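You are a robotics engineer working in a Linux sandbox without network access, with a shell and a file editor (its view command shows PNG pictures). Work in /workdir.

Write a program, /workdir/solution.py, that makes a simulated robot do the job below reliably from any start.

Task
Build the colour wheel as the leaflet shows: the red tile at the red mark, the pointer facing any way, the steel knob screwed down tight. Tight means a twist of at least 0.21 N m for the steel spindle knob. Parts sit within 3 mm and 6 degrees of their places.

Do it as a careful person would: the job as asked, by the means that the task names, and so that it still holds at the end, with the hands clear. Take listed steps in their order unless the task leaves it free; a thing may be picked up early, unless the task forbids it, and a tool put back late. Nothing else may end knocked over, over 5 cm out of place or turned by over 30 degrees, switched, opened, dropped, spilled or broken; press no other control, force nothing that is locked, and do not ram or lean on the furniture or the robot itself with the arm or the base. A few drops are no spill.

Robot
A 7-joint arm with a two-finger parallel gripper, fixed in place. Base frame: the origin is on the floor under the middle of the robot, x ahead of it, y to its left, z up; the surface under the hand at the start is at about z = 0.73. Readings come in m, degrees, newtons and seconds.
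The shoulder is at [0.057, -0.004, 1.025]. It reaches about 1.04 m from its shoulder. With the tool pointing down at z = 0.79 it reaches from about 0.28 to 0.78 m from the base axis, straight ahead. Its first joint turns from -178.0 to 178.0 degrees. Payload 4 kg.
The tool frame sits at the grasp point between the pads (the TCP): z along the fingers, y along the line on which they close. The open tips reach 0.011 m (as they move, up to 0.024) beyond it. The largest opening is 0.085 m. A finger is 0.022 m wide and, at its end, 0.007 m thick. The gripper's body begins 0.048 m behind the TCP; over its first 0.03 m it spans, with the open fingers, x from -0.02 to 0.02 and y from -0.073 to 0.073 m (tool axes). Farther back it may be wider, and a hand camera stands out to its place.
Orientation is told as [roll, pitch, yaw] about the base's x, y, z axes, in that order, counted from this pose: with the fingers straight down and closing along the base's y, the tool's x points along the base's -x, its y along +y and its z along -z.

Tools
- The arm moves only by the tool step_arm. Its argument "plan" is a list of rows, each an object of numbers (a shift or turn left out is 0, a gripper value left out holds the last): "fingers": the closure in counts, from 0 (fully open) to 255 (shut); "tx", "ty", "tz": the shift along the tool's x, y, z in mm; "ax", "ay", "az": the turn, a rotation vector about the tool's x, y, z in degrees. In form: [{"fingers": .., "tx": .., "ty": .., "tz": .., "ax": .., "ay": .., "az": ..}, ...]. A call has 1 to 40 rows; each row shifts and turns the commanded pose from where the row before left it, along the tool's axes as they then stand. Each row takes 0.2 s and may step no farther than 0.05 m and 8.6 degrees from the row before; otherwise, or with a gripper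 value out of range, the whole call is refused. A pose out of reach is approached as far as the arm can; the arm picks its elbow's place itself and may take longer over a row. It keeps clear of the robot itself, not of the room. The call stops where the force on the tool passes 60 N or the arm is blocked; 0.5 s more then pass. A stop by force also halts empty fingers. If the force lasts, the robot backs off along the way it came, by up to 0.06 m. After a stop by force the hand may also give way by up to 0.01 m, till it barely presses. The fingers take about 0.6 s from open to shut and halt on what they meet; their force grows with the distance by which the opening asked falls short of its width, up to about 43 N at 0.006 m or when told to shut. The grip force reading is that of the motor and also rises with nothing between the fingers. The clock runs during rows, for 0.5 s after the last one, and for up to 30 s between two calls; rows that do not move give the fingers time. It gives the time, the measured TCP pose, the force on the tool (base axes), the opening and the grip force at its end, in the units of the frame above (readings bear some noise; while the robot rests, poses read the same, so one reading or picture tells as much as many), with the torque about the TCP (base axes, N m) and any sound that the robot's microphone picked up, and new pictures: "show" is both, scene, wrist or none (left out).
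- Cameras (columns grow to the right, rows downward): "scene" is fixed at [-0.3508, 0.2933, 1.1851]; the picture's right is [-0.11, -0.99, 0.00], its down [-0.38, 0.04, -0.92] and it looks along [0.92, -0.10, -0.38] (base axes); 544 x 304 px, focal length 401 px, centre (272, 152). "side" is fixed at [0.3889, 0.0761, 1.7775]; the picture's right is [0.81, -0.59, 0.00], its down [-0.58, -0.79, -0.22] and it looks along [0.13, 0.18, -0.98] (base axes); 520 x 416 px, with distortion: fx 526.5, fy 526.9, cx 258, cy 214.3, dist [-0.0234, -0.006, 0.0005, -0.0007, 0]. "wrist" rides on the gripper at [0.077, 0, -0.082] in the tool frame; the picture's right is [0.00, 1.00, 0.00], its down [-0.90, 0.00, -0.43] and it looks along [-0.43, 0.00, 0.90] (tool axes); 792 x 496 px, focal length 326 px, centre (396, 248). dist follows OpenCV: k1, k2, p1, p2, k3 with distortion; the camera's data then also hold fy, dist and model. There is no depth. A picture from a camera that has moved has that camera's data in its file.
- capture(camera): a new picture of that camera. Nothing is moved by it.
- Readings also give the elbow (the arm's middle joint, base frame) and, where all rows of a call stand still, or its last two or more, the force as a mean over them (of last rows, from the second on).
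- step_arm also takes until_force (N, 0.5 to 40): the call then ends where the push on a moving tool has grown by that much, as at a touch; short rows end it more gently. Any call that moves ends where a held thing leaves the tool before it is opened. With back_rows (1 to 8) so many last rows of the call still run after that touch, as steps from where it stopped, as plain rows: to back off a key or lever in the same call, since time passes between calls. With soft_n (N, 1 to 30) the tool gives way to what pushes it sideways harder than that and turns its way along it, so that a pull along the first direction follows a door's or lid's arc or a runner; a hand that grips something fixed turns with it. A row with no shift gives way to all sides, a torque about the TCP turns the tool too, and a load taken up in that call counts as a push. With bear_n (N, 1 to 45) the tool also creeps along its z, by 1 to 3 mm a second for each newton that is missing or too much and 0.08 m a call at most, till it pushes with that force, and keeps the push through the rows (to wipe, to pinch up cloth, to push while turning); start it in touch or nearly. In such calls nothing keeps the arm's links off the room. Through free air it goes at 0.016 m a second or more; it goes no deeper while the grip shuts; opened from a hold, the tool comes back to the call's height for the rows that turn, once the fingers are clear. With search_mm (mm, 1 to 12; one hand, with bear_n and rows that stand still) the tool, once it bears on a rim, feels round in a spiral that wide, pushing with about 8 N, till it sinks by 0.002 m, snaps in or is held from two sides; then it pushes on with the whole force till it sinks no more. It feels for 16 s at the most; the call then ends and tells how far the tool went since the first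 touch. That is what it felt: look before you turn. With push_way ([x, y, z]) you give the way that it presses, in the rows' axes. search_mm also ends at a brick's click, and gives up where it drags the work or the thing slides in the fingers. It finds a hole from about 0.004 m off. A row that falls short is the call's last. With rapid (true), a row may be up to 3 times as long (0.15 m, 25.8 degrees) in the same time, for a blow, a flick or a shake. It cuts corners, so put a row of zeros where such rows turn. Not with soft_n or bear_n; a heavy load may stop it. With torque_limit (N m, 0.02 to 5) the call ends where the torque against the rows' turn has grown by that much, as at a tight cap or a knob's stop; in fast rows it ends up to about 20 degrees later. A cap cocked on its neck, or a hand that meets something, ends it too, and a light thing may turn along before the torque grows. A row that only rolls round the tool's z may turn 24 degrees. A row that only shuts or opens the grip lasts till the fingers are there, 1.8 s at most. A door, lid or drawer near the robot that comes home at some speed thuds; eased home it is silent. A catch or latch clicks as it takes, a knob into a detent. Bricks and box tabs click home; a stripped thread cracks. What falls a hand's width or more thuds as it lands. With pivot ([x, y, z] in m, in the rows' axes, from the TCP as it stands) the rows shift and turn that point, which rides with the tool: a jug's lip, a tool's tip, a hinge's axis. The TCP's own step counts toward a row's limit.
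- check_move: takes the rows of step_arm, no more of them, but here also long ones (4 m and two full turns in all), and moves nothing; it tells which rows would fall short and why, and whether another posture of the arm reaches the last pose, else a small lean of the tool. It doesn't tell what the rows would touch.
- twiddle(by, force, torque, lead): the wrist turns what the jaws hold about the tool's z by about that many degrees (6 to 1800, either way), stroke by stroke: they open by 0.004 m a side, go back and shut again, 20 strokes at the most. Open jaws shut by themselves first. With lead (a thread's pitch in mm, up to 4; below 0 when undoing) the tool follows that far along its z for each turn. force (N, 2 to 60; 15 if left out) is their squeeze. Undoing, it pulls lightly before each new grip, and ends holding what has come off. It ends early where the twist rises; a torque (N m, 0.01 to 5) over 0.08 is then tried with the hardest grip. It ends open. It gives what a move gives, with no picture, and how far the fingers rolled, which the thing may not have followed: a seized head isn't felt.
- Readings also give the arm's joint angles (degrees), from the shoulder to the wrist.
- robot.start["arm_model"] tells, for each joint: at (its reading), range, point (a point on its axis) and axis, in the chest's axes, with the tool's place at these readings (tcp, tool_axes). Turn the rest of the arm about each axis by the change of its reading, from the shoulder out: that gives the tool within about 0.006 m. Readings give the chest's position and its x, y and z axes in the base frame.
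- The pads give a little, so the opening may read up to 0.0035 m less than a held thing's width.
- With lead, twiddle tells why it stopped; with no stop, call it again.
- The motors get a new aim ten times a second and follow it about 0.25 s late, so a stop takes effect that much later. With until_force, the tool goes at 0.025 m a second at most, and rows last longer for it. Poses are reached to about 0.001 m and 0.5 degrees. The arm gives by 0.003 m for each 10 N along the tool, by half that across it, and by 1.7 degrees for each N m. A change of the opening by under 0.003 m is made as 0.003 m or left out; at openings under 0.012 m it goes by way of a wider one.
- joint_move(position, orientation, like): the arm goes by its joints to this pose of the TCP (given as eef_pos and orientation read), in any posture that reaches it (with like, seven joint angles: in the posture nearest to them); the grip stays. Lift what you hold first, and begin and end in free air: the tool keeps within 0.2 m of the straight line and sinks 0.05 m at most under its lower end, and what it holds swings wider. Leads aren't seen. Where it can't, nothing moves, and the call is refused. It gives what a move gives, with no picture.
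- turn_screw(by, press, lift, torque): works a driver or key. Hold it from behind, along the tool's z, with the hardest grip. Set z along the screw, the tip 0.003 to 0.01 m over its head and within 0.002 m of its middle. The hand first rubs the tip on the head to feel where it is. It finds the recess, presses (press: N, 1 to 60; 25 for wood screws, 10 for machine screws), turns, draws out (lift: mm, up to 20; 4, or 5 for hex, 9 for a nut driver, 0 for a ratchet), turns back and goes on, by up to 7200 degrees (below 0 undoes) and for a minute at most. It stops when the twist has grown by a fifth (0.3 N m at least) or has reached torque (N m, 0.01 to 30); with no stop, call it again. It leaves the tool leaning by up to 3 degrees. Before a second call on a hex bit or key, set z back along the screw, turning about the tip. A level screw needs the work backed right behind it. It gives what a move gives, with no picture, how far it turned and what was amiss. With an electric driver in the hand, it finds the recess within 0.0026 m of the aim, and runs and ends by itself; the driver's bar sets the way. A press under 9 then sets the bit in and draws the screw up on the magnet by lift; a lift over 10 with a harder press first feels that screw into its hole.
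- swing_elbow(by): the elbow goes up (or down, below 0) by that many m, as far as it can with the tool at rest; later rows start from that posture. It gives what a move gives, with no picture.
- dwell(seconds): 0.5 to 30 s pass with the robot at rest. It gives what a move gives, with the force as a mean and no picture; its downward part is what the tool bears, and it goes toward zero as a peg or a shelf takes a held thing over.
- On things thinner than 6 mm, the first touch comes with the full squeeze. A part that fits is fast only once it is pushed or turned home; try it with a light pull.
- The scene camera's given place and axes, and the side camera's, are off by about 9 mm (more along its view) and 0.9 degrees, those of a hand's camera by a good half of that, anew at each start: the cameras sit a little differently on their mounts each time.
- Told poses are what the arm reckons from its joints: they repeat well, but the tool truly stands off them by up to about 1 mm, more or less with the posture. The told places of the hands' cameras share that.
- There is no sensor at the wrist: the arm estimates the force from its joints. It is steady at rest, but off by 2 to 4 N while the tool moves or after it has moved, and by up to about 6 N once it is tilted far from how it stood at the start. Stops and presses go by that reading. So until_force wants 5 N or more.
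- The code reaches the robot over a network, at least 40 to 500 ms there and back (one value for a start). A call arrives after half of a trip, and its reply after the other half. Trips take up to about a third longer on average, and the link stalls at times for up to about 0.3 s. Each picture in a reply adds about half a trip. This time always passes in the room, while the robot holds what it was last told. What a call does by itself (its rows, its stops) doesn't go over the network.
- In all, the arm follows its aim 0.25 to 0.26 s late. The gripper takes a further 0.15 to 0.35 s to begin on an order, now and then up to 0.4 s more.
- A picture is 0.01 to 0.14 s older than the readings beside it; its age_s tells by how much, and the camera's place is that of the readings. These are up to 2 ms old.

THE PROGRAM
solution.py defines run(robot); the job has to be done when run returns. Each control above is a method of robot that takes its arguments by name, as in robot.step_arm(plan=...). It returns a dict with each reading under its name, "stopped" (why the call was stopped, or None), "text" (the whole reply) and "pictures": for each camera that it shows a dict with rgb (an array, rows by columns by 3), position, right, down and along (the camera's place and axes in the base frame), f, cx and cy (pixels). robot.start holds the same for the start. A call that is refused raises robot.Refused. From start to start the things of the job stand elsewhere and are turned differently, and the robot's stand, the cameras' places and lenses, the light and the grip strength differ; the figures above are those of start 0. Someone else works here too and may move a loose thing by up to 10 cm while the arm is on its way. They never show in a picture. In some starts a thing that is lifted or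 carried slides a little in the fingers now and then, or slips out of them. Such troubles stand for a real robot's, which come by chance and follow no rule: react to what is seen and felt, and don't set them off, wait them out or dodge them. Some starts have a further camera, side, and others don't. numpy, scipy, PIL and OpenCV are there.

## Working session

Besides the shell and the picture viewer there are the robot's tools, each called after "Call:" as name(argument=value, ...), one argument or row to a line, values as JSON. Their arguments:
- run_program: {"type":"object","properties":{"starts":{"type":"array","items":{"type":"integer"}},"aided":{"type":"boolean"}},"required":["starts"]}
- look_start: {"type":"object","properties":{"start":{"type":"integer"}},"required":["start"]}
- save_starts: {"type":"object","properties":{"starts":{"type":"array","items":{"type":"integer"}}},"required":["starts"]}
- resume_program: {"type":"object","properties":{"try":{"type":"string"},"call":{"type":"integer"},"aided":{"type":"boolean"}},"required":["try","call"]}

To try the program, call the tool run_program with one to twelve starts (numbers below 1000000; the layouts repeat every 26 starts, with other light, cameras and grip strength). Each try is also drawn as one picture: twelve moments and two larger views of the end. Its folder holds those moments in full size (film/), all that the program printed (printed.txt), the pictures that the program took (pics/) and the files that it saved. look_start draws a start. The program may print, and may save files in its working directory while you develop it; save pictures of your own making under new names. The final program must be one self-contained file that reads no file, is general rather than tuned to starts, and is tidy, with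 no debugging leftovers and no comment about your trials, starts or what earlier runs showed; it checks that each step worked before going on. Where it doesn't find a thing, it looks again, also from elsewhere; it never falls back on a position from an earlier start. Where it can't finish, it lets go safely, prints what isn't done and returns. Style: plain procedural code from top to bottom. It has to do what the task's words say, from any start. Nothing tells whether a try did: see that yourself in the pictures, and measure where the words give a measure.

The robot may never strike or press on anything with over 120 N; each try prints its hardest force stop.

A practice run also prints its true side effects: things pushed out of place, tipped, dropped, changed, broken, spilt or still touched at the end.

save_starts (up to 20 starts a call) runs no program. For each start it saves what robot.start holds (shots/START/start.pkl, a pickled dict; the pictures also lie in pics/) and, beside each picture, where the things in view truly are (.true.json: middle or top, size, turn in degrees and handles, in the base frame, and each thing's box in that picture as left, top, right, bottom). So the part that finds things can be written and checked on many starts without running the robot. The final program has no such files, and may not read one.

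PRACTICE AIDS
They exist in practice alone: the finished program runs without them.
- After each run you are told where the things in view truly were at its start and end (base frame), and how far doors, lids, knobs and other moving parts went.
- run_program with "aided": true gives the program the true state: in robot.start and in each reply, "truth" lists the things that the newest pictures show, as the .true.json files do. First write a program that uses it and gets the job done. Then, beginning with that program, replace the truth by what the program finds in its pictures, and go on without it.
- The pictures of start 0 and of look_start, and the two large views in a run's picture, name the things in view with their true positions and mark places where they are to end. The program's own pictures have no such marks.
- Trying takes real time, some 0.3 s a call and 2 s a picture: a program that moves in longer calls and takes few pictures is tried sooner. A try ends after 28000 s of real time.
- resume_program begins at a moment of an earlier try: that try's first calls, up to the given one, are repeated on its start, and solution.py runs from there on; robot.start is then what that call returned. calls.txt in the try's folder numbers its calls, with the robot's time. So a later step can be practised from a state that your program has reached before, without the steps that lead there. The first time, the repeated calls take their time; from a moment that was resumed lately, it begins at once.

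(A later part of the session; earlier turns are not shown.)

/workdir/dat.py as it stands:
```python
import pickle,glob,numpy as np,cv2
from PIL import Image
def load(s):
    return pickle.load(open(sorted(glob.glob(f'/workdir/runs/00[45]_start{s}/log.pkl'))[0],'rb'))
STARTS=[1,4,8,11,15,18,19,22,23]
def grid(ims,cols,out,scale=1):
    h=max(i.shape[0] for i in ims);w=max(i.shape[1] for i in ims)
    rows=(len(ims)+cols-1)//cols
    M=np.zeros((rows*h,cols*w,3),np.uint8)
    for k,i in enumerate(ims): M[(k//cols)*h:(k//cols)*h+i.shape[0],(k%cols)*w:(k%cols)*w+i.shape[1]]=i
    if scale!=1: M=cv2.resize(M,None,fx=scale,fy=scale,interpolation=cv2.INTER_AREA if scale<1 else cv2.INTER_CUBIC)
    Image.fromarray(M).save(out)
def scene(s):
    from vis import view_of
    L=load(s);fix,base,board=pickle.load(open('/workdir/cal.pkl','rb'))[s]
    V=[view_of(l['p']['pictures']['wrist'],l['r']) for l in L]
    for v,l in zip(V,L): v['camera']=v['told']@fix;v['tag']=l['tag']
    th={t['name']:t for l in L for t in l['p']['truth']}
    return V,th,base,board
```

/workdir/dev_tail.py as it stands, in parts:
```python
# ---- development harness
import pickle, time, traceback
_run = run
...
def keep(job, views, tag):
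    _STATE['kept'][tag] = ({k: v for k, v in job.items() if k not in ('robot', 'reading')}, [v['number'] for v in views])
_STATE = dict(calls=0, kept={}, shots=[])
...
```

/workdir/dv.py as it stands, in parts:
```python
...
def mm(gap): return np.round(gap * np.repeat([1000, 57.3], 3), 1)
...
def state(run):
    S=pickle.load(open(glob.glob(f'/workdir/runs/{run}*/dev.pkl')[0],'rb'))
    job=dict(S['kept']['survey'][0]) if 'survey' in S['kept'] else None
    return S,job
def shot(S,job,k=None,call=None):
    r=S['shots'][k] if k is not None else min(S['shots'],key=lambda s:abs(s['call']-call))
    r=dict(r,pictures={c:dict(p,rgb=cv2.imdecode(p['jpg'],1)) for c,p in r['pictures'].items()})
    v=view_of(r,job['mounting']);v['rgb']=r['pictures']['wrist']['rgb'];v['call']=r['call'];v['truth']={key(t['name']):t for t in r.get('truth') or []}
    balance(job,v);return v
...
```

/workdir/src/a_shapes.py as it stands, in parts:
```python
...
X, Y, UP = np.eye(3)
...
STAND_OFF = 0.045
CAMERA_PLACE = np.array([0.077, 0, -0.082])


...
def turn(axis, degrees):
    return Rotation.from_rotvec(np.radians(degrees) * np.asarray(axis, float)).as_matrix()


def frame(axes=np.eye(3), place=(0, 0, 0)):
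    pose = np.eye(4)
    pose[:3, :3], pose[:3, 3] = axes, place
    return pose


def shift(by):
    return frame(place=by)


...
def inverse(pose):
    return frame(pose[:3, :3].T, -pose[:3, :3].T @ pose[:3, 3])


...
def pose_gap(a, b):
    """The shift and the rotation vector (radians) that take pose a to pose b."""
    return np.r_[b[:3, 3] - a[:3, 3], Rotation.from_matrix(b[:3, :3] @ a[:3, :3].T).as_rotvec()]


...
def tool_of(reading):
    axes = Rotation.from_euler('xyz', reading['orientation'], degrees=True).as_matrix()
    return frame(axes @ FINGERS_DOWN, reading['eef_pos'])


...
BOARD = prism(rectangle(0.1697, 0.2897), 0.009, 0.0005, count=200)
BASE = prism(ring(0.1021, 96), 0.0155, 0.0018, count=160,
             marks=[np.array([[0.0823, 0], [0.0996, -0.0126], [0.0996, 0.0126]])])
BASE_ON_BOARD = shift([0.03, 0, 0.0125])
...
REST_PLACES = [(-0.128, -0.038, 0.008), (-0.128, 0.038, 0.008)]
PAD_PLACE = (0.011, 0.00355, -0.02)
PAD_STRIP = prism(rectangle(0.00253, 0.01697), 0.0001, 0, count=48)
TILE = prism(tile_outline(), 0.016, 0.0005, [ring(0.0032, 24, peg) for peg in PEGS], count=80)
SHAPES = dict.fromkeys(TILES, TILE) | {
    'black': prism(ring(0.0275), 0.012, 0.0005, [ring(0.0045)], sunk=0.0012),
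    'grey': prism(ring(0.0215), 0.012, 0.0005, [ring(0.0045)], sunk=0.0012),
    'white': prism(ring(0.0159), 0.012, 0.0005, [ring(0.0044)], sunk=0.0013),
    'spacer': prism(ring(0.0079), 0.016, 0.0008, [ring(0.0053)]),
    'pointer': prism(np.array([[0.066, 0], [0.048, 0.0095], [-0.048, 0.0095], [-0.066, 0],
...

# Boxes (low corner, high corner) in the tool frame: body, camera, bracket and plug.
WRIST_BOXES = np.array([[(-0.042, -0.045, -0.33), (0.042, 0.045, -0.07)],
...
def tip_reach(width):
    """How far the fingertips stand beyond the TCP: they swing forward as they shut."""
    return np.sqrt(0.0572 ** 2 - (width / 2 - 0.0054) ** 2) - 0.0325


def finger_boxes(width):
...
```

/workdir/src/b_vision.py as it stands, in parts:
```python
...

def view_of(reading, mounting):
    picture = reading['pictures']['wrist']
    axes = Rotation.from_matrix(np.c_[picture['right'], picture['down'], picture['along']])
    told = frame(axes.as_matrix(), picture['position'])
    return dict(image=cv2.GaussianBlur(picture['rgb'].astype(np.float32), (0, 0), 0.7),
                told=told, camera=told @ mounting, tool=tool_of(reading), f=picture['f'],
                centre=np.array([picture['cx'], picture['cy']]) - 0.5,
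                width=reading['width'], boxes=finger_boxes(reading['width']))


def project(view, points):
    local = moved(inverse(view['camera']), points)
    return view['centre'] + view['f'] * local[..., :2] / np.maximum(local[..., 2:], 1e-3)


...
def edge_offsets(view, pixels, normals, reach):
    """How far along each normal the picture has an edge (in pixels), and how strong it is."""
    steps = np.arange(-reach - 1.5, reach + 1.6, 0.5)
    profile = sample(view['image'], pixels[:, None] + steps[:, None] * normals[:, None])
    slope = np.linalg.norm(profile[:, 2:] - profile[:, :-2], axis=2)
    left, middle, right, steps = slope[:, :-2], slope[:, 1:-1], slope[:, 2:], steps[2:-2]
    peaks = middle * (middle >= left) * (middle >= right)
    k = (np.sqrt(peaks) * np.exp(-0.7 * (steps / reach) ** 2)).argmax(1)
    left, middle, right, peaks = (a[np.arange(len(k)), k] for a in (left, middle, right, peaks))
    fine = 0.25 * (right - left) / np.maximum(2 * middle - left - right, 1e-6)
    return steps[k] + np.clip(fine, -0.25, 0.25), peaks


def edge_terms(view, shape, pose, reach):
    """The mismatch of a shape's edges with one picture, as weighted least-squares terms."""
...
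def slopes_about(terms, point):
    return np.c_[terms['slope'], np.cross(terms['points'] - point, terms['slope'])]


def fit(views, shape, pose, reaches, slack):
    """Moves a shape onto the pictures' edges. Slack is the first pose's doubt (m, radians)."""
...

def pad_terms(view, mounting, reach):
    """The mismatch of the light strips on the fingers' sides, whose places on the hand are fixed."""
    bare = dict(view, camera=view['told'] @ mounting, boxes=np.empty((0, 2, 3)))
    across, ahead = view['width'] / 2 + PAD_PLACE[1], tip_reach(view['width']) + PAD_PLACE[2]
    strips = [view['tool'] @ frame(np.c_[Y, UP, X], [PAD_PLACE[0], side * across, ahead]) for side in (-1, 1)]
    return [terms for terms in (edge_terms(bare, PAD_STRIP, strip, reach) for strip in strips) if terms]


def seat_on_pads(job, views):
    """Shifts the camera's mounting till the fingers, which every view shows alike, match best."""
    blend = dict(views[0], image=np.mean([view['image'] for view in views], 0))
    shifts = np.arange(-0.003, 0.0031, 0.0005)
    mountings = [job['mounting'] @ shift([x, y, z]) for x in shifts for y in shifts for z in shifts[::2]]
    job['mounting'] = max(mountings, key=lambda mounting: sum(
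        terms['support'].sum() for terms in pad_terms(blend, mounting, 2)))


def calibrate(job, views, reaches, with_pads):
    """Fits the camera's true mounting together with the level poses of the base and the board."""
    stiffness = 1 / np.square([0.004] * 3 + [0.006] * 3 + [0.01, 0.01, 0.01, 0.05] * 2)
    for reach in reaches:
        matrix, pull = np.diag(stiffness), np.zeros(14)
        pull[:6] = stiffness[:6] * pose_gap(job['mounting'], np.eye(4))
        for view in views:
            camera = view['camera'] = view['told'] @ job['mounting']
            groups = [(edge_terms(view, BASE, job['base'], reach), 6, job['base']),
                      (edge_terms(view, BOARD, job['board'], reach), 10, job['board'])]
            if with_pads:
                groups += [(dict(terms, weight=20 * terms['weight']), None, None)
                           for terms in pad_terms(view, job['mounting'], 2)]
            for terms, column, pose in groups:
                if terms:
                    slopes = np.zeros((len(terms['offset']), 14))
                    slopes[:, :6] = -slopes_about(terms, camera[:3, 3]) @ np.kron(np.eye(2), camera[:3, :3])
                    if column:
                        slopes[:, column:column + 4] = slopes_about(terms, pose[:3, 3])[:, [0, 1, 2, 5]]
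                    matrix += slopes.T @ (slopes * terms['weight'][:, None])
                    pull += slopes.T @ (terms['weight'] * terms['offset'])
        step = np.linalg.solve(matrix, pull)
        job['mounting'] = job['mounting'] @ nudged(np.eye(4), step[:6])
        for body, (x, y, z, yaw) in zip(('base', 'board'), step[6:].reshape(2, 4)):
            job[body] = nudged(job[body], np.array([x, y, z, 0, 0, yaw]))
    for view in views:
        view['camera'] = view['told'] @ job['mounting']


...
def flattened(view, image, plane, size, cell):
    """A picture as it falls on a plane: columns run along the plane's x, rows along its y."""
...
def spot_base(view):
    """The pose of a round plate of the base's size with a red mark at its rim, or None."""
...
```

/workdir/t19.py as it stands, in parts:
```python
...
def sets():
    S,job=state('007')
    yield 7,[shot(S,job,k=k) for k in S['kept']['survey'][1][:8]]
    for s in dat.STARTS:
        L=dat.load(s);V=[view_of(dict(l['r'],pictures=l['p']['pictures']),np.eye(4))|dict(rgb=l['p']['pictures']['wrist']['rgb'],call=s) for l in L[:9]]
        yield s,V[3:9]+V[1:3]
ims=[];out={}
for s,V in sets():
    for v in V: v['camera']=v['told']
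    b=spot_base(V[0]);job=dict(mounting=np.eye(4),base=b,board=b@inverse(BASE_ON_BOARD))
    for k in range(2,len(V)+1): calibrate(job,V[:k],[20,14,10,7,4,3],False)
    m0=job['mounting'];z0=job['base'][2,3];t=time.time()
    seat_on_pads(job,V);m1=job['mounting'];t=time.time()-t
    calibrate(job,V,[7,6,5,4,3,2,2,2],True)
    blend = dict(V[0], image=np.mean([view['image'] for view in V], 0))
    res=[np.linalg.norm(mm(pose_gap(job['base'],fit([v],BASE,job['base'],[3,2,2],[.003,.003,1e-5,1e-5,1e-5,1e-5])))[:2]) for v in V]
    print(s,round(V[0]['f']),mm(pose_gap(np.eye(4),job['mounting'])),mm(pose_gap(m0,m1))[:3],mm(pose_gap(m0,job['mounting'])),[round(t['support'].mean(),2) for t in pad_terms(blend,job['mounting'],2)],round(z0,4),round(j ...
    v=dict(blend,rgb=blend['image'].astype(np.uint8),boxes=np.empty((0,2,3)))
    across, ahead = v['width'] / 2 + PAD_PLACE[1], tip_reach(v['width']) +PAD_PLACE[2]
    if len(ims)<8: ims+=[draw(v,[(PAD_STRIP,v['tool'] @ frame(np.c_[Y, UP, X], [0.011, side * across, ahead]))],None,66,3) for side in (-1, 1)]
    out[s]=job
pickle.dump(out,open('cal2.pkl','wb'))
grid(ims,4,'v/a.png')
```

```bash
cd /workdir; sed -i 's/PAD_PLACE = (0.011, 0.00355, -0.02)/PAD_PLACE = (0.011, 0.00392, -0.02047)/; s/rectangle(0.00253, 0.01697)/rectangle(0.00258, 0.01697)/' src/a_shapes.py; sed -i 's/if len(ims)<8:/if s in (7,22,18,23):/' t19.py; python t19.py | sed 's/np.float64//g'
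```

```text
7 326 [0.6 4.2 4.6 0.4 0.2 0.2] [ 0.5 -0.5  2. ] [ 1.  -0.5  1.2 -0.1 -0.2  0.3] [(0.26), (0.88)] 0.7474 0.7471 [0.2 0.2 0.4 0.1 0.2 0.4 0.4 0.5] 0.8
1 326 [ -1.4  -0.7 -13.   -0.6  -0.1   0.7] [ 0.5 -0.5  0. ] [ 0.6 -0.9 -0.5 -0.2 -0.1 -0. ] [(0.77), (0.87)] 0.7468 0.7473 [0.2 0.5 0.3 0.1 0.  0.3 0.6 0.1] 0.7
4 326 [-1.2 -3.3 -6.5 -0.  -0.1  0.3] [ 0.  -0.5  1. ] [ 0.1 -0.7  0.6 -0.1 -0.   0. ] [(0.88), (0.85)] 0.7477 0.7474 [0.3 0.2 0.2 0.4 0.1 0.2 0.4 0.4] 0.7
8 326 [ 3.4  0.  -6.2  0.3  0.3  0.1] [ 1.5  0.  -0. ] [ 2.   0.1 -0.  -0.  -0.3  0.1] [(0.94), (0.61)] 0.7465 0.7468 [0.4 0.9 0.9 0.5 0.2 0.5 0.9 0.6] 0.7
11 326 [ 1.8  1.8 -2.1  0.5 -0.  -0.3] [1. 2. 1.] [ 1.3  2.6  0.9  0.4 -0.2 -0. ] [(0.87), (0.91)] 0.7457 0.7461 [0.4 0.2 0.2 0.3 0.4 0.3 0.2 0.2] 0.7
15 326 [ 3.3  0.8 -5.8  0.3 -0.3 -0.3] [0.5 1.  0. ] [ 1.   1.3 -0.4  0.1 -0.1  0. ] [(0.94), (0.42)] 0.7456 0.747 [0.8 0.1 0.4 0.1 0.4 0.1 0.3 0.5] 0.8
18 326 [ 1.  -2.7  1.4  0.4 -0.5  0.5] [1.5 0.5 1. ] [ 1.4  0.8  0.9  0.2 -0.2 -0.1] [(0.73), (0.73)] 0.7481 0.7473 [0.3 0.4 0.5 0.3 0.4 0.4 0.4 0.3] 0.8
19 326 [ 7.7 -0.7 -8.6  0.   0.2 -0.4] [ 2.  1. -0.] [ 2.3  1.2 -0.1  0.2 -0.3 -0.2] [(0.92), (0.91)] 0.7465 0.7468 [0.5 0.5 0.6 0.5 0.3 0.4 0.3 0.2] 0.8
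22 326 [ 7.4  1.1 10.8  0.4 -0.1 -0.2] [-0. -0.  1.] [ 0.1  0.4  1.3  0.1 -0.  -0.1] [(0.68), (0.87)] 0.7471 0.7463 [0.2 0.2 0.1 0.1 0.1 0.3 0.5 0.6] 0.8
23 326 [-0.2 -2.  -3.9 -0.4 -0.1 -0.3] [ 0.5 -0.5 -1. ] [ 0.8 -0.8 -0.6 -0.2 -0.1  0. ] [(0.61), (0.9)] 0.7469 0.7473 [0.3 0.4 0.4 0.3 0.2 0.4 0.5 0.2] 0.8
```

View /workdir/v/a.png

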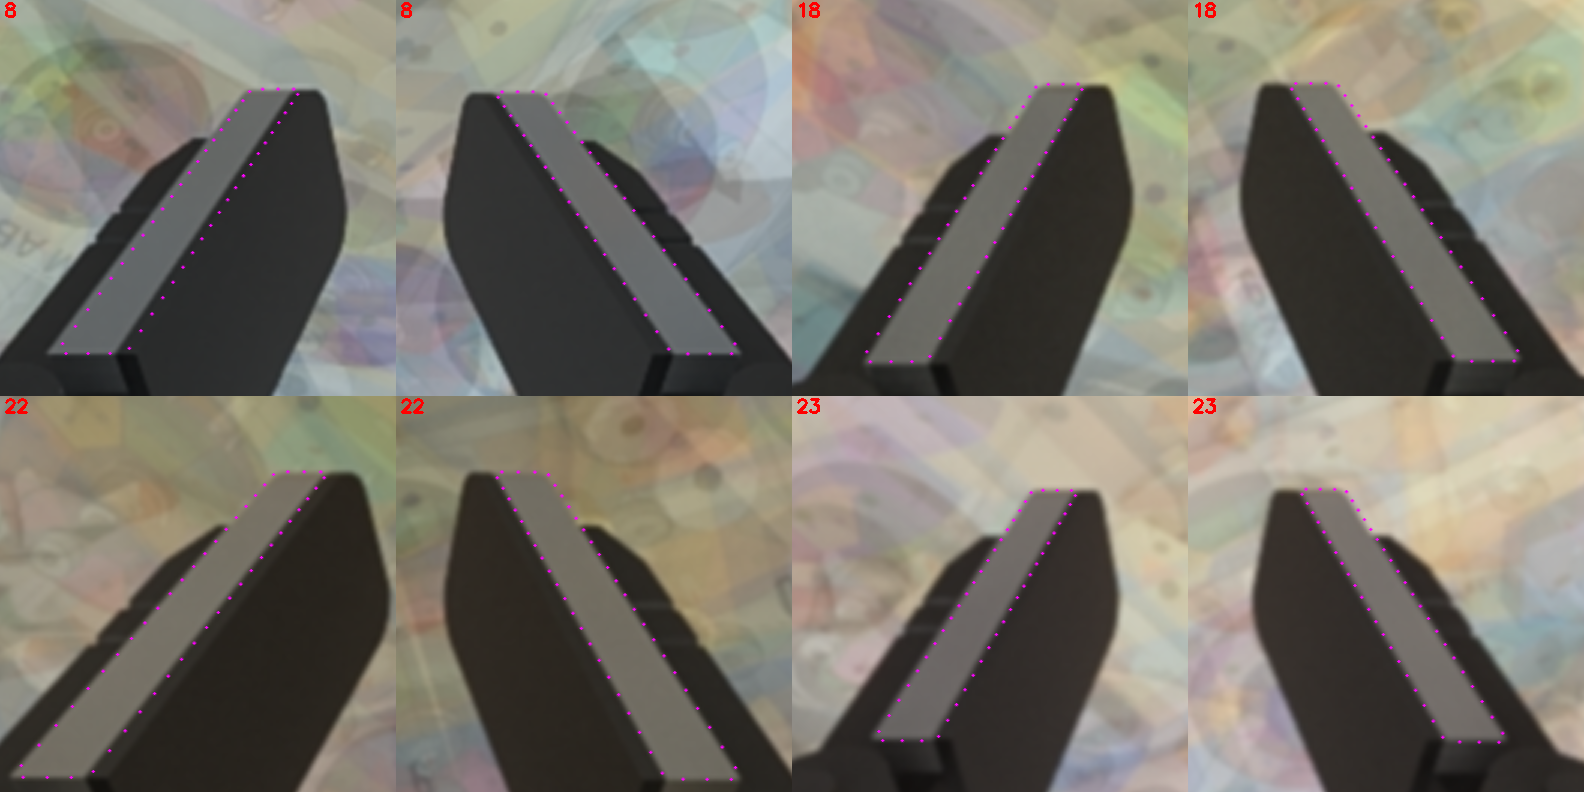

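```bash
cd /workdir; python - <<'E'
s=open('/workdir/src/b_vision.py').read()
a=s.index('def pad_terms');b=s.index('def calibrate')
s=s[:a]+'''def pad_terms(views, reach):
    """The mismatch of the light strips on the open fingers' sides, which all views show alike."""
    blend = dict(views[-1], image=np.mean([view['image'] for view in views], 0),
                 boxes=np.empty((0, 2, 3)), lighter_inside=True)
    strips = [blend['tool'] @ frame(np.c_[Y, UP, X], PAD_PLACE * [1, side, 1]) for side in (-1, 1)]
    found = filter(None, (edge_terms(blend, PAD_STRIP, strip, reach) for strip in strips))
    return [dict(terms, weight=100 * terms['weight']) for terms in found]


'''+s[b:]
a=s.index('        for view in views:\n            camera = view');b=s.index('        step = np.linalg.solve(matrix, pull)\n        job')
s=s[:a]+'''        groups = []
        for view in views:
            view['camera'] = view['told'] @ job['mounting']
            groups += [(edge_terms(view, BASE, job['base'], reach), view['camera'], 6, job['base']),
                       (edge_terms(view, BOARD, job['board'], reach), view['camera'], 10, job['board'])]
        if with_pads:
            groups += [(terms, views[-1]['camera'], None, None) for terms in pad_terms(views, reach)]
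        for terms, camera, column, pose in groups:
            if terms:
                slopes = np.zeros((len(terms['offset']), 14))
                slopes[:, :6] = -slopes_about(terms, camera[:3, 3]) @ np.kron(np.eye(2), camera[:3, :3])
                if column:
                    slopes[:, column:column + 4] = slopes_about(terms, pose[:3, 3])[:, [0, 1, 2, 5]]
                matrix += slopes.T @ (slopes * terms['weight'][:, None])
                pull += slopes.T @ (terms['weight'] * terms['offset'])
'''+s[b:]
s=s.replace('''    slope = np.linalg.norm(profile[:, 2:] - profile[:, :-2], axis=2)
''','''    change = profile[:, 2:] - profile[:, :-2]
    slope = np.maximum(0, -change.sum(2)) if view.get('lighter_inside') else np.linalg.norm(change, axis=2)
''')
open('/workdir/src/b_vision.py','w').write(s)
s=open('/workdir/src/a_shapes.py').read()
s=s.replace("PAD_PLACE = (0.011, 0.00392, -0.02047)","PAD_PLACE = np.array([0.011, 0.04655, -0.00955])")
open('/workdir/src/a_shapes.py','w').write(s)
s=open('/workdir/src/d_find.py').read()
s=s.replace("    seat_on_pads(job, views)\n    calibrate(job, views, [7, 6, 5, 4, 3, 2, 2, 2]","    calibrate(job, views, [14, 12, 10, 8, 6, 4, 3, 2, 2]")
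open('/workdir/src/d_find.py','w').write(s)
s=open('t19.py').read()
s=s.replace("seat_on_pads(job,V);","").replace("[7,6,5,4,3,2,2,2]","[14, 12, 10, 8, 6, 4, 3, 2, 2]").replace("pad_terms(blend,job['mounting'],2)","pad_terms(V,2)").replace("mm(pose_gap(m0,m1))[:3],","")
s=s.replace("blend = dict(V[0]","blend = dict(V[-1]").replace("[0.011, side * across, ahead]","PAD_PLACE*[1,side,1]")
s+='''
S,job=state('007')
G=[inverse(v['tool'])@v['told'] for v in (shot(S,job,k=k) for k in range(0,110,6))]
print(np.std([pose_gap(G[0],g) for g in G],0)*np.repeat([1e3,57.3],3),G[0],tip_reach(.08525)-.02047)
'''
open('t19.py','w').write(s)
E
python t19.py | sed 's/np.float64//g'
```

```text
7 326 [-0.2  5.1  4.6  0.5  0.3  0.2] [ 0.3  0.5  1.2  0.1 -0.1  0.3] [(0.76), (0.76)] 0.7474 0.7473 [0.3 0.4 0.2 0.1 0.1 0.4 0.1 0.5] 0.0
1 326 [ -1.6  -0.6 -13.2  -0.6  -0.1   0.8] [ 0.4 -0.8 -0.7 -0.2 -0.1  0. ] [(0.8), (0.81)] 0.7468 0.7475 [0.2 0.6 0.3 0.1 0.  0.3 0.5 0.1] 0.0
4 326 [-3.  -2.8 -6.4  0.1  0.1  0.2] [-1.6 -0.2  0.7  0.   0.2 -0.1] [(0.79), (0.81)] 0.7477 0.7467 [0.4 0.4 0.6 0.5 0.4 0.5 0.7 0.1] 0.0
8 326 [ 2.8 -0.9 -6.2  0.1  0.4  0.1] [ 1.4 -0.9 -0.1 -0.1 -0.2  0.1] [(0.81), (0.8)] 0.7465 0.7467 [0.6 1.  0.7 0.5 0.1 0.5 0.7 0.5] 0.0
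11 326 [ 2.2  1.1 -2.6  0.3 -0.1  0. ] [ 1.6  1.9  0.4  0.2 -0.3  0.3] [(0.8), (0.81)] 0.7457 0.7464 [0.4 0.4 0.4 0.1 0.4 0.1 1.2 0.8] 0.0
15 326 [ 3.5  0.7 -5.8  0.3 -0.3 -0.2] [ 1.2  1.2 -0.5  0.1 -0.2  0.1] [(0.82), (0.81)] 0.7456 0.7469 [1.  0.1 0.6 0.2 0.2 0.2 0.5 0.6] 0.0
18 326 [ 0.8 -2.9  0.7  0.3 -0.5  0.7] [ 1.3  0.6  0.2  0.1 -0.2  0.1] [(0.81), (0.8)] 0.7481 0.748 [0.4 0.4 0.6 0.3 0.5 0.4 0.6 0.4] 0.0
19 326 [ 7.4 -1.8 -8.5 -0.1  0.2 -0.2] [ 2.   0.  -0.  -0.  -0.2  0. ] [(0.8), (0.81)] 0.7465 0.7467 [0.6 0.8 0.7 0.5 0.3 0.5 0.1 0.4] 0.0
22 326 [ 6.3  2.  10.9  0.5  0.  -0.3] [-0.9  1.2  1.5  0.2  0.1 -0.1] [(0.81), (0.79)] 0.7471 0.7465 [0.4 0.2 0.  0.3 0.3 0.3 0.6 0.4] 0.0
23 326 [-0.9 -2.  -3.6 -0.3 -0.1 -0.4] [ 0.1 -0.8 -0.3 -0.1 -0.  -0. ] [(0.81), (0.81)] 0.7469 0.747 [0.2 0.3 0.2 0.3 0.1 0.2 0.5 0.2] 0.0
[0.712 0.643 0.189 0.054 0.06  0.032] [[-0.    -0.903 -0.429  0.076]
 [ 1.     0.    -0.001  0.   ]
 [ 0.001 -0.429  0.903 -0.081]
 [ 0.     0.     0.     1.   ]] -0.009540293864682897
```

```bash
cd /workdir; cat > t21.py <<'E'
from dv import *
import dat
def sets():
    S,job=state('007')
    yield 7,[shot(S,job,k=k) for k in range(0,112,2)]
    for s in dat.STARTS:
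        L=dat.load(s);yield s,[view_of(dict(l['r'],pictures=l['p']['pictures']),np.eye(4)) for l in L]
for s,V in sets():
    A=np.vstack([np.c_[v['tool'][:3,:3],np.eye(3)] for v in V]);b=np.concatenate([(v['told']-v['tool'])[:3,3] for v in V])
    x=np.linalg.lstsq(A,b,rcond=None)[0];x0=np.linalg.lstsq(A[:,:3],b,rcond=None)[0]
    print(s,x*1000,(A@x-b).reshape(-1,3).std(0)*1000,'|',x0*1000,(A[:,:3]@x0-b).reshape(-1,3).std(0)*1000)
    if s==7:
        for v in V[:16]: print('   ',v['call'],v['tool'][:3,3],((v['told']-v['tool'])[:3,3]-v['tool'][:3,:3]@[.077,0,-.082])*1000)
E
python t21.py; cat start0/pics/000_wrist.json
```

```text
7 [ 76.892   0.047 -81.555   0.489  -0.892  -0.495] [0.13  0.154 0.144] | [ 76.938  -0.179 -81.059] [0.19  0.245 0.143]
    2 [ 0.535 -0.155  1.025] [ 0.695 -0.989 -0.725]
    6 [ 0.394 -0.372  1.025] [ 0.501 -1.088 -0.925]
    10 [0.431 0.331 0.993] [ 0.466 -0.919 -0.595]
    14 [0.494 0.328 0.966] [ 0.13  -0.637 -0.985]
    18 [0.473 0.299 0.867] [ 0.442 -0.876 -0.958]
    22 [0.418 0.364 0.869] [ 0.841 -0.811 -0.957]
    26 [0.605 0.182 0.956] [ 0.283 -0.93  -0.776]
    31 [0.234 0.453 0.957] [ 0.696 -0.72  -0.969]
    35 [0.281 0.432 0.956] [ 0.227 -0.842 -0.923]
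    41 [0.323 0.568 0.849] [ 0.461 -0.679 -0.95 ]
    50 [0.49  0.385 0.813] [ 0.777 -0.788 -0.864]
    61 [0.495 0.379 0.864] [ 0.425 -0.531 -1.04 ]
    67 [0.634 0.281 0.848] [ 0.403 -0.71  -1.05 ]
    76 [0.515 0.339 0.813] [ 0.545 -1.159 -0.848]
    87 [0.515 0.331 0.864] [ 0.455 -0.595 -1.014]
    92 [0.291 0.424 0.849] [ 0.641 -0.537 -0.913]
1 [ 76.887   0.034 -80.951   0.811  -0.534   0.031] [0.189 0.197 0.216] | [ 76.423   0.016 -80.959] [0.339 0.36  0.209]
4 [ 76.806  -0.028 -80.91    1.062   0.267   0.042] [0.148 0.276 0.188] | [ 76.476   0.377 -80.857] [0.34  0.432 0.203]
8 [ 76.941  -0.006 -80.994   0.687  -0.945  -0.019] [0.205 0.28  0.256] | [ 76.363  -0.198 -80.953] [0.493 0.375 0.268]
11 [ 76.883  -0.007 -81.083  -0.921  -0.496  -0.171] [0.232 0.19  0.212] | [ 77.296  -0.297 -80.962] [0.375 0.37  0.236]
15 [ 76.857   0.045 -81.615   0.482  -0.505  -0.498] [0.129 0.154 0.159] | [ 76.556  -0.047 -81.098] [0.242 0.242 0.161]
18 [ 76.938  -0.003 -81.281  -0.173  -1.091  -0.304] [0.16  0.165 0.18 ] | [ 76.699  -0.493 -80.984] [0.365 0.378 0.186]
19 [ 76.865  -0.003 -81.195   0.004  -1.031  -0.148] [0.164 0.165 0.178] | [ 76.658  -0.484 -81.084] [0.368 0.343 0.187]
22 [ 76.922  -0.036 -81.733   0.717   0.495  -0.623] [0.216 0.171 0.186] | [ 76.685   0.29  -81.064] [0.293 0.342 0.188]
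23 [ 76.845   0.044 -81.206   0.824  -0.612  -0.156] [0.145 0.221 0.222] | [ 76.373   0.041 -80.998] [0.398 0.285 0.23 ]
{"position": [0.4804, -0.016, 1.0613], "right": [0.0009, 1.0, 0.0011], "down": [0.9027, -0.0013, 0.4302], "along": [0.4302, 0.0006, -0.9027], "f": 325.9, "cx": 396.0, "cy": 248.0, "age_s": 0.096}
```

```bash
cd /workdir; python - <<'E'
s=open('/workdir/src/b_vision.py').read()
a=s.index('def view_of');b=s.index('def project')
s=s[:a]+'''def view_of(reading, mounting):
    picture, tool = reading['pictures']['wrist'], tool_of(reading)
    return dict(image=cv2.GaussianBlur(picture['rgb'].astype(np.float32), (0, 0), 0.7),
                tool=tool, camera=tool @ mounting, f=picture['f'],
                centre=np.array([picture['cx'], picture['cy']]) - 0.5,
                boxes=finger_boxes(reading['width']))


'''+s[b:]
s=s.replace("view['told'] @ job['mounting']","view['tool'] @ job['mounting']")
s=s.replace("pose_gap(job['mounting'], np.eye(4))","pose_gap(np.eye(4), inverse(job['mounting']) @ CAMERA)")
open('/workdir/src/b_vision.py','w').write(s)
s=open('/workdir/src/a_shapes.py').read()
s=s.replace("CAMERA_PLACE = np.array([0.077, 0, -0.082])\n","")
s=s.replace("# Boxes (low corner","CAMERA = frame(turn(Y, -25.4) @ turn(UP, 90), [0.077, 0, -0.082])\n\n# Boxes (low corner")
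open('/workdir/src/a_shapes.py','w').write(s)
s=open('/workdir/src/c_motion.py').read()
s=s.replace("CAMERA_PLACE","CAMERA[:3, 3]")
open('/workdir/src/c_motion.py','w').write(s)
s=open('/workdir/src/f_work.py').read()
s=s.replace("mounting=np.eye(4)","mounting=CAMERA")
open('/workdir/src/f_work.py','w').write(s)
s=open('t19.py').read()
s=s[:s.index("    v=dict(blend")]+"    out[s]=job\npickle.dump(out,open('cal2.pkl','wb'));print(CAMERA)\n"
s=s.replace("v['camera']=v['told']","v['camera']=v['tool']@CAMERA").replace("mounting=np.eye(4)","mounting=CAMERA").replace("pose_gap(np.eye(4),job['mounting'])","pose_gap(CAMERA,job['mounting'])").replace("S,job=state('007')","S,job=state('007');job['mounting']=CAMERA")
open('t19.py','w').write(s)
E
python t19.py | sed 's/np.float64//g'
```

```text
7 326 [-7.2  0.   3.3 -0.3  0.5  0. ] [-1.4  0.4  1.8  0.   0.1  0.2] [(0.77), (0.76)] 0.748 0.7472 [0.3 0.6 0.1 0.1 0.4 0.3 0.1 0.2] 0.0
1 326 [  4.8  -1.7 -10.6  -0.3  -0.5   0.7] [-0.1 -0.   0.2 -0.   0.   0. ] [(0.82), (0.81)] 0.7471 0.7471 [0.1 0.2 0.1 0.2 0.2 0.1 0.1 0.2] 0.0
4 326 [ 4.5 -1.5 -3.6 -0.1  0.1  0.3] [-0.7  0.4  1.2  0.1  0.1 -0. ] [(0.81), (0.81)] 0.748 0.7471 [0.2 0.2 0.1 0.3 0.3 0.4 0.2 0.6] 0.0
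8 326 [ 2.1  1.6 -4.3 -0.4  0.3 -0.3] [-1.6  0.4  0.6  0.   0.2  0. ] [(0.81), (0.82)] 0.747 0.7467 [0.3 0.2 0.1 0.1 0.1 0.1 0.7 0.2] 0.0
11 326 [ 0.7  1.1 -1.5  0.   0.1 -0.2] [-1.4  0.7 -0.   0.1  0.2  0.1] [(0.81), (0.82)] 0.7459 0.7463 [0.  0.1 0.2 0.3 0.4 0.3 0.3 0.8] 0.0
15 326 [ 1.2  2.4 -4.5  0.3  0.3 -0.2] [-1.7 -0.   0.1 -0.   0.2  0.1] [(0.82), (0.81)] 0.7463 0.7467 [0.3 0.3 0.3 0.2 0.2 0.3 0.6 0.3] 0.0
18 326 [ 2.2 -0.6  3.2 -0.   0.2  0.7] [-1.   0.2  1.4  0.   0.1 -0. ] [(0.82), (0.82)] 0.7491 0.7479 [0.  0.2 0.2 0.4 0.1 0.3 0.3 0.3] 0.0
19 326 [ 4.7  5.8 -6.3 -0.2 -0.1 -0.4] [-0.8  0.2  0.5  0.   0.1  0. ] [(0.8), (0.82)] 0.747 0.7468 [0.7 0.1 0.3 0.7 0.1 0.1 0.1 0.1] 0.0
22 326 [-7.1  7.3 10.   0.1  0.5 -0.1] [-2.2  0.3  1.7  0.1  0.2  0. ] [(0.81), (0.79)] 0.7478 0.7467 [0.2 0.2 0.2 0.1 0.4 0.1 0.5 0.1] 0.0
23 326 [ 2.3 -0.9 -1.8  0.2 -0.3 -0.3] [-0.2 -0.1 -0.1 -0.   0.  -0. ] [(0.82), (0.82)] 0.7468 0.7469 [0.1 0.1 0.1 0.4 0.1 0.1 0.1 0.4] 0.0
[[ 0.    -0.903 -0.429  0.077]
 [ 1.     0.     0.     0.   ]
 [ 0.    -0.429  0.903 -0.082]
 [ 0.     0.     0.     1.   ]]
```

```bash
cd /workdir; cat > t22.py <<'E'
from dv import *
import dv,dat
def sets():
    S,job=state('007');job['mounting']=CAMERA
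    yield 7,[shot(S,job,k=k) for k in S['kept']['survey'][1][:8]]
    for s in dat.STARTS:
        L=dat.load(s);V=[view_of(dict(l['r'],pictures=l['p']['pictures']),CAMERA) for l in L[:9]]
        yield s,V[3:9]+V[1:3]
D=[]
for s,V in sets():
    b=spot_base(V[0]);job=dict(mounting=CAMERA,base=b,board=b@inverse(BASE_ON_BOARD))
    for k in range(2,len(V)+1): calibrate(job,V[:k],[20,14,10,7,4,3],False)
    calibrate(job,V,[2,2,2],False);D.append((job,V))
P0=dv.PAD_PLACE.copy()
def ev(d):
    dv.PAD_PLACE=P0+np.array(d)*1e-3;o=[]
    for j,V in D:
        job=dict(j);calibrate(job,V,[10,6,4,3,2,2],True)
        o.append(np.r_[pose_gap(j['mounting'],job['mounting'])*np.repeat([1e3,57.3],3),job['base'][2,3]*1e3-746.75,np.mean([t['support'].mean() for t in pad_terms(V,2)])])
    print(d,np.mean(o,0),np.std(o,0)[[0,2,6]])
for d in ([0,0,0],[.5,0,0],[0,.3,0],[0,0,.5],[0,.3,.3],[-.5,.3,.5],[0,.5,.3]): ev(d)
E
python t22.py
```

```text
[0, 0, 0] [-0.636  0.047  0.318  0.005  0.079  0.024  0.205  0.808] [0.463 0.714 0.395]
[0.5, 0, 0] [-0.019  0.04   0.409  0.002 -0.016  0.022  0.228  0.808] [0.474 0.7   0.393]
[0, 0.3, 0] [-0.107  0.06   0.029  0.004  0.002  0.026  0.528  0.817] [0.496 0.726 0.409]
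[0, 0, 0.5] [-0.632 -0.007  0.798  0.003  0.075 -0.008 -0.213  0.805] [0.467 0.68  0.4  ]
[0, 0.3, 0.3] [-0.102  0.06   0.332  0.004 -0.001  0.026  0.275  0.817] [0.497 0.727 0.394]
[-0.5, 0.3, 0.5] [-0.718  0.062  0.438  0.005  0.093  0.026  0.084  0.817] [0.488 0.737 0.395]
[0, 0.5, 0.3] [ 0.248  0.07   0.135  0.004 -0.051  0.029  0.478  0.82 ] [0.522 0.739 0.425]
```

```bash
cd /workdir; sed -i 's/PAD_PLACE = np.array(\[0.011, 0.04655, -0.00955\])/PAD_PLACE = np.array([0.0111, 0.04685, -0.00935])/' src/a_shapes.py; python t19.py > /dev/null; grep -n ' pre ' runs/007_start7/dev.log | cut -c1-40; cat > t23.py <<'E'
from dv import *
S,job0=state('007');job=dict(job0,**pickle.load(open('cal2.pkl','rb'))[7])
ims=[]
import re
pre={m[1]:int(m[0]) for m in re.findall(r'\[(\d+)\]  pre (\w+)',open('runs/007_start7/dev.log').read())}
for n,half in (('black',.034),('grey',.028),('white',.02),('knob',.02),('spacer',.012),('red',.04)):
    v=shot(S,job,call=pre[n]);P=job['parts'][n].copy();P[:3,:3]=turn(UP,np.degrees(np.arctan2(P[1,0],P[0,0])));P[2,3]=job['board'][2,3]+.0045+SHAPES[n]['height']/2
    P=fit([v],SHAPES[n],P,[6,4,3,2,2],[.003,.003,1e-5,1e-5,1e-5,.1])
    top=P@shift(UP*SHAPES[n]['height']/2);cell=half/260
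    im=flattened(v,v['rgb'].astype(np.float32),top,(520,520),cell).clip(0,255).astype(np.uint8)
    for r in np.arange(-.04,.0401,.002):
        k=int(round(260+r/cell));L=9 if abs(r*100-round(r*100))<1e-6 else 4
        cv2.line(im,(k,260-L),(k,260+L),(255,0,255));cv2.line(im,(260-L,k),(260+L,k),(255,0,255))
    ims.append(im)
grid(ims,3,'v/a.png')
E
python t23.py
```

```text
33:2 [44]  pre red 0.85 [ 0.4  0.1  0.  
48:2 [70]  pre orange 0.85 [ 0.5 -0.1  0
64:2 [96]  pre yellow 0.83 [-0.3 -0.1  0
81:2 [123]  pre green 0.75 [-0.1 -0.2 -0
119:2 [164]  pre green 0.82 [ 0.2 -0.1 -
136:2 [190]  pre teal 0.8 [ 0.  -0.2 -0.
153:2 [218]  pre blue 0.86 [-0.1  0.7  0
169:2 [244]  pre purple 0.77 [ 0.1  0.3 
185:2 [271]  pre pink 0.82 [-0.2 -0.2 -0
202:2 [298]  pre black 0.46 [-0.3 -0.5  
228:2 [330]  pre grey 0.74 [ 0.5 -0.3  0
246:2 [357]  pre white 0.82 [-0.1  0.2  
272:2 [388]  pre spacer 0.7 [ 0.1 -0.4 -
289:2 [414]  pre pointer 0.81 [ 0.3  0.2
306:2 [440]  pre knob 0.63 [-0.   0.1 -0
```

View /workdir/v/a.png

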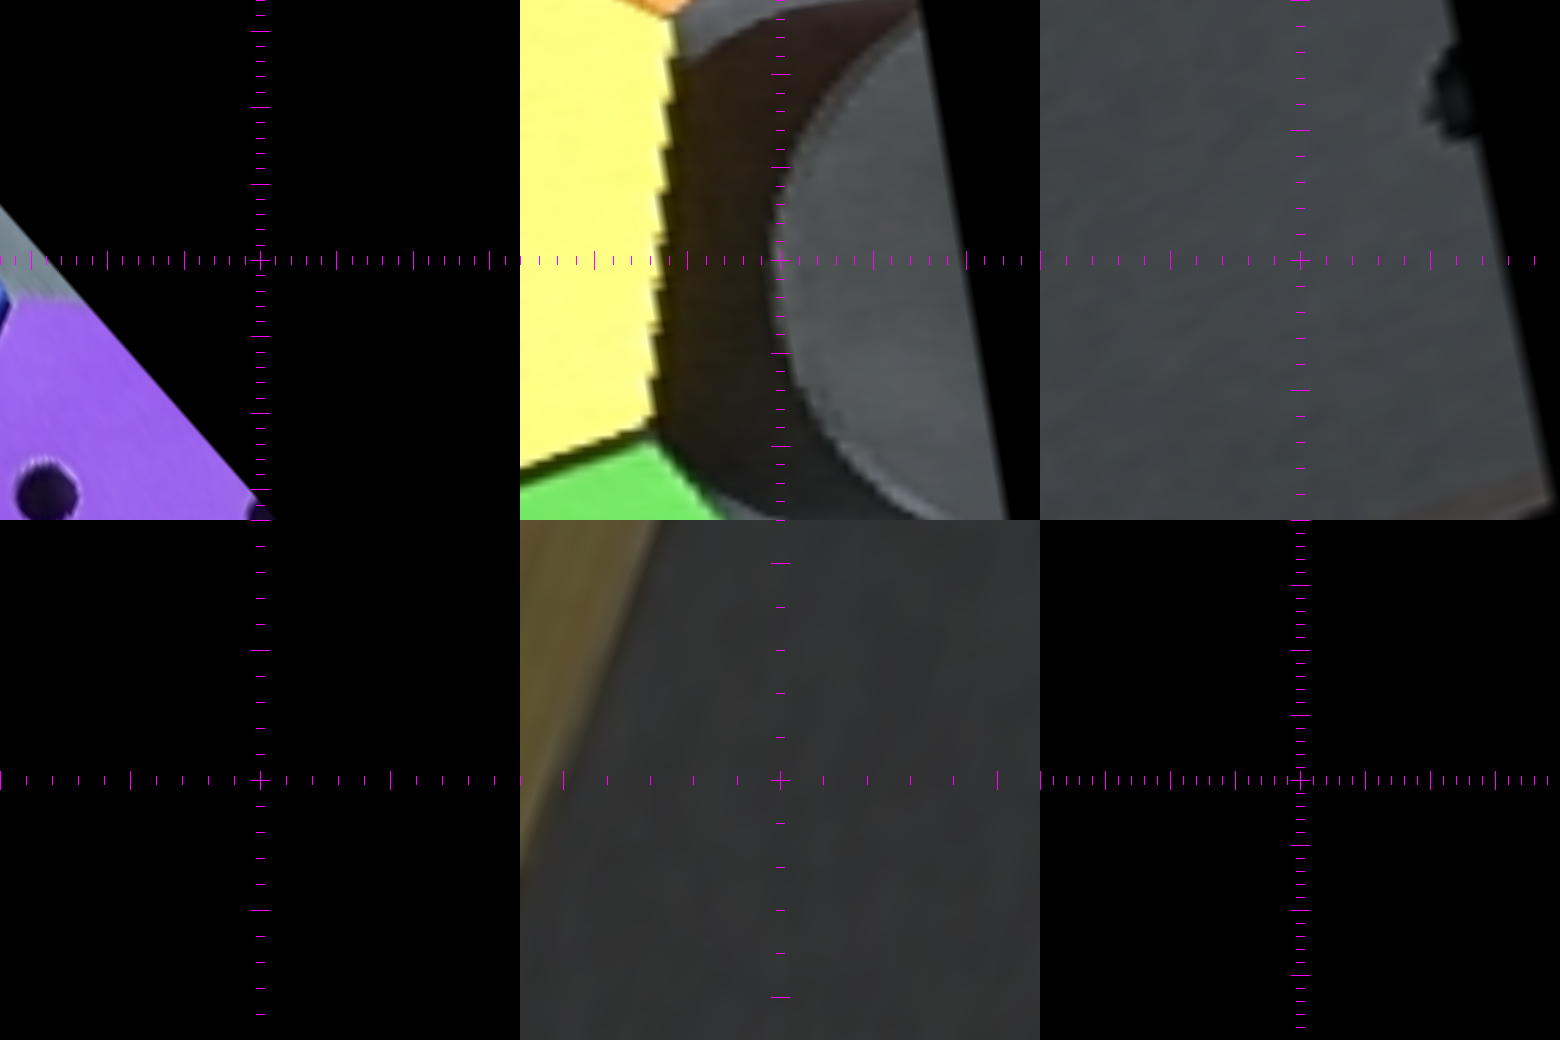

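```bash
cd /workdir; sed -i "s/_STATE\['kept'\]\[tag\] = ({k: v for k, v in job.items() if k not in ('robot', 'reading')}/_STATE['kept'][tag] = (copy.deepcopy({k: v for k, v in job.items() if k not in ('robot', 'reading')})/; s/import pickle, time, traceback/import pickle, time, traceback, copy/" dev_tail.py
sed -i "s/P=job\['parts'\]\[n\].copy();P\[:3,:3\]=turn(UP,np.degrees(np.arctan2(P\[1,0\],P\[0,0\])));/P=frame(turn(UP,v['truth'][n]['yaw']),v['truth'][n]['centre']);/" t23.py; python t23.py
```

```text
(no output)
```

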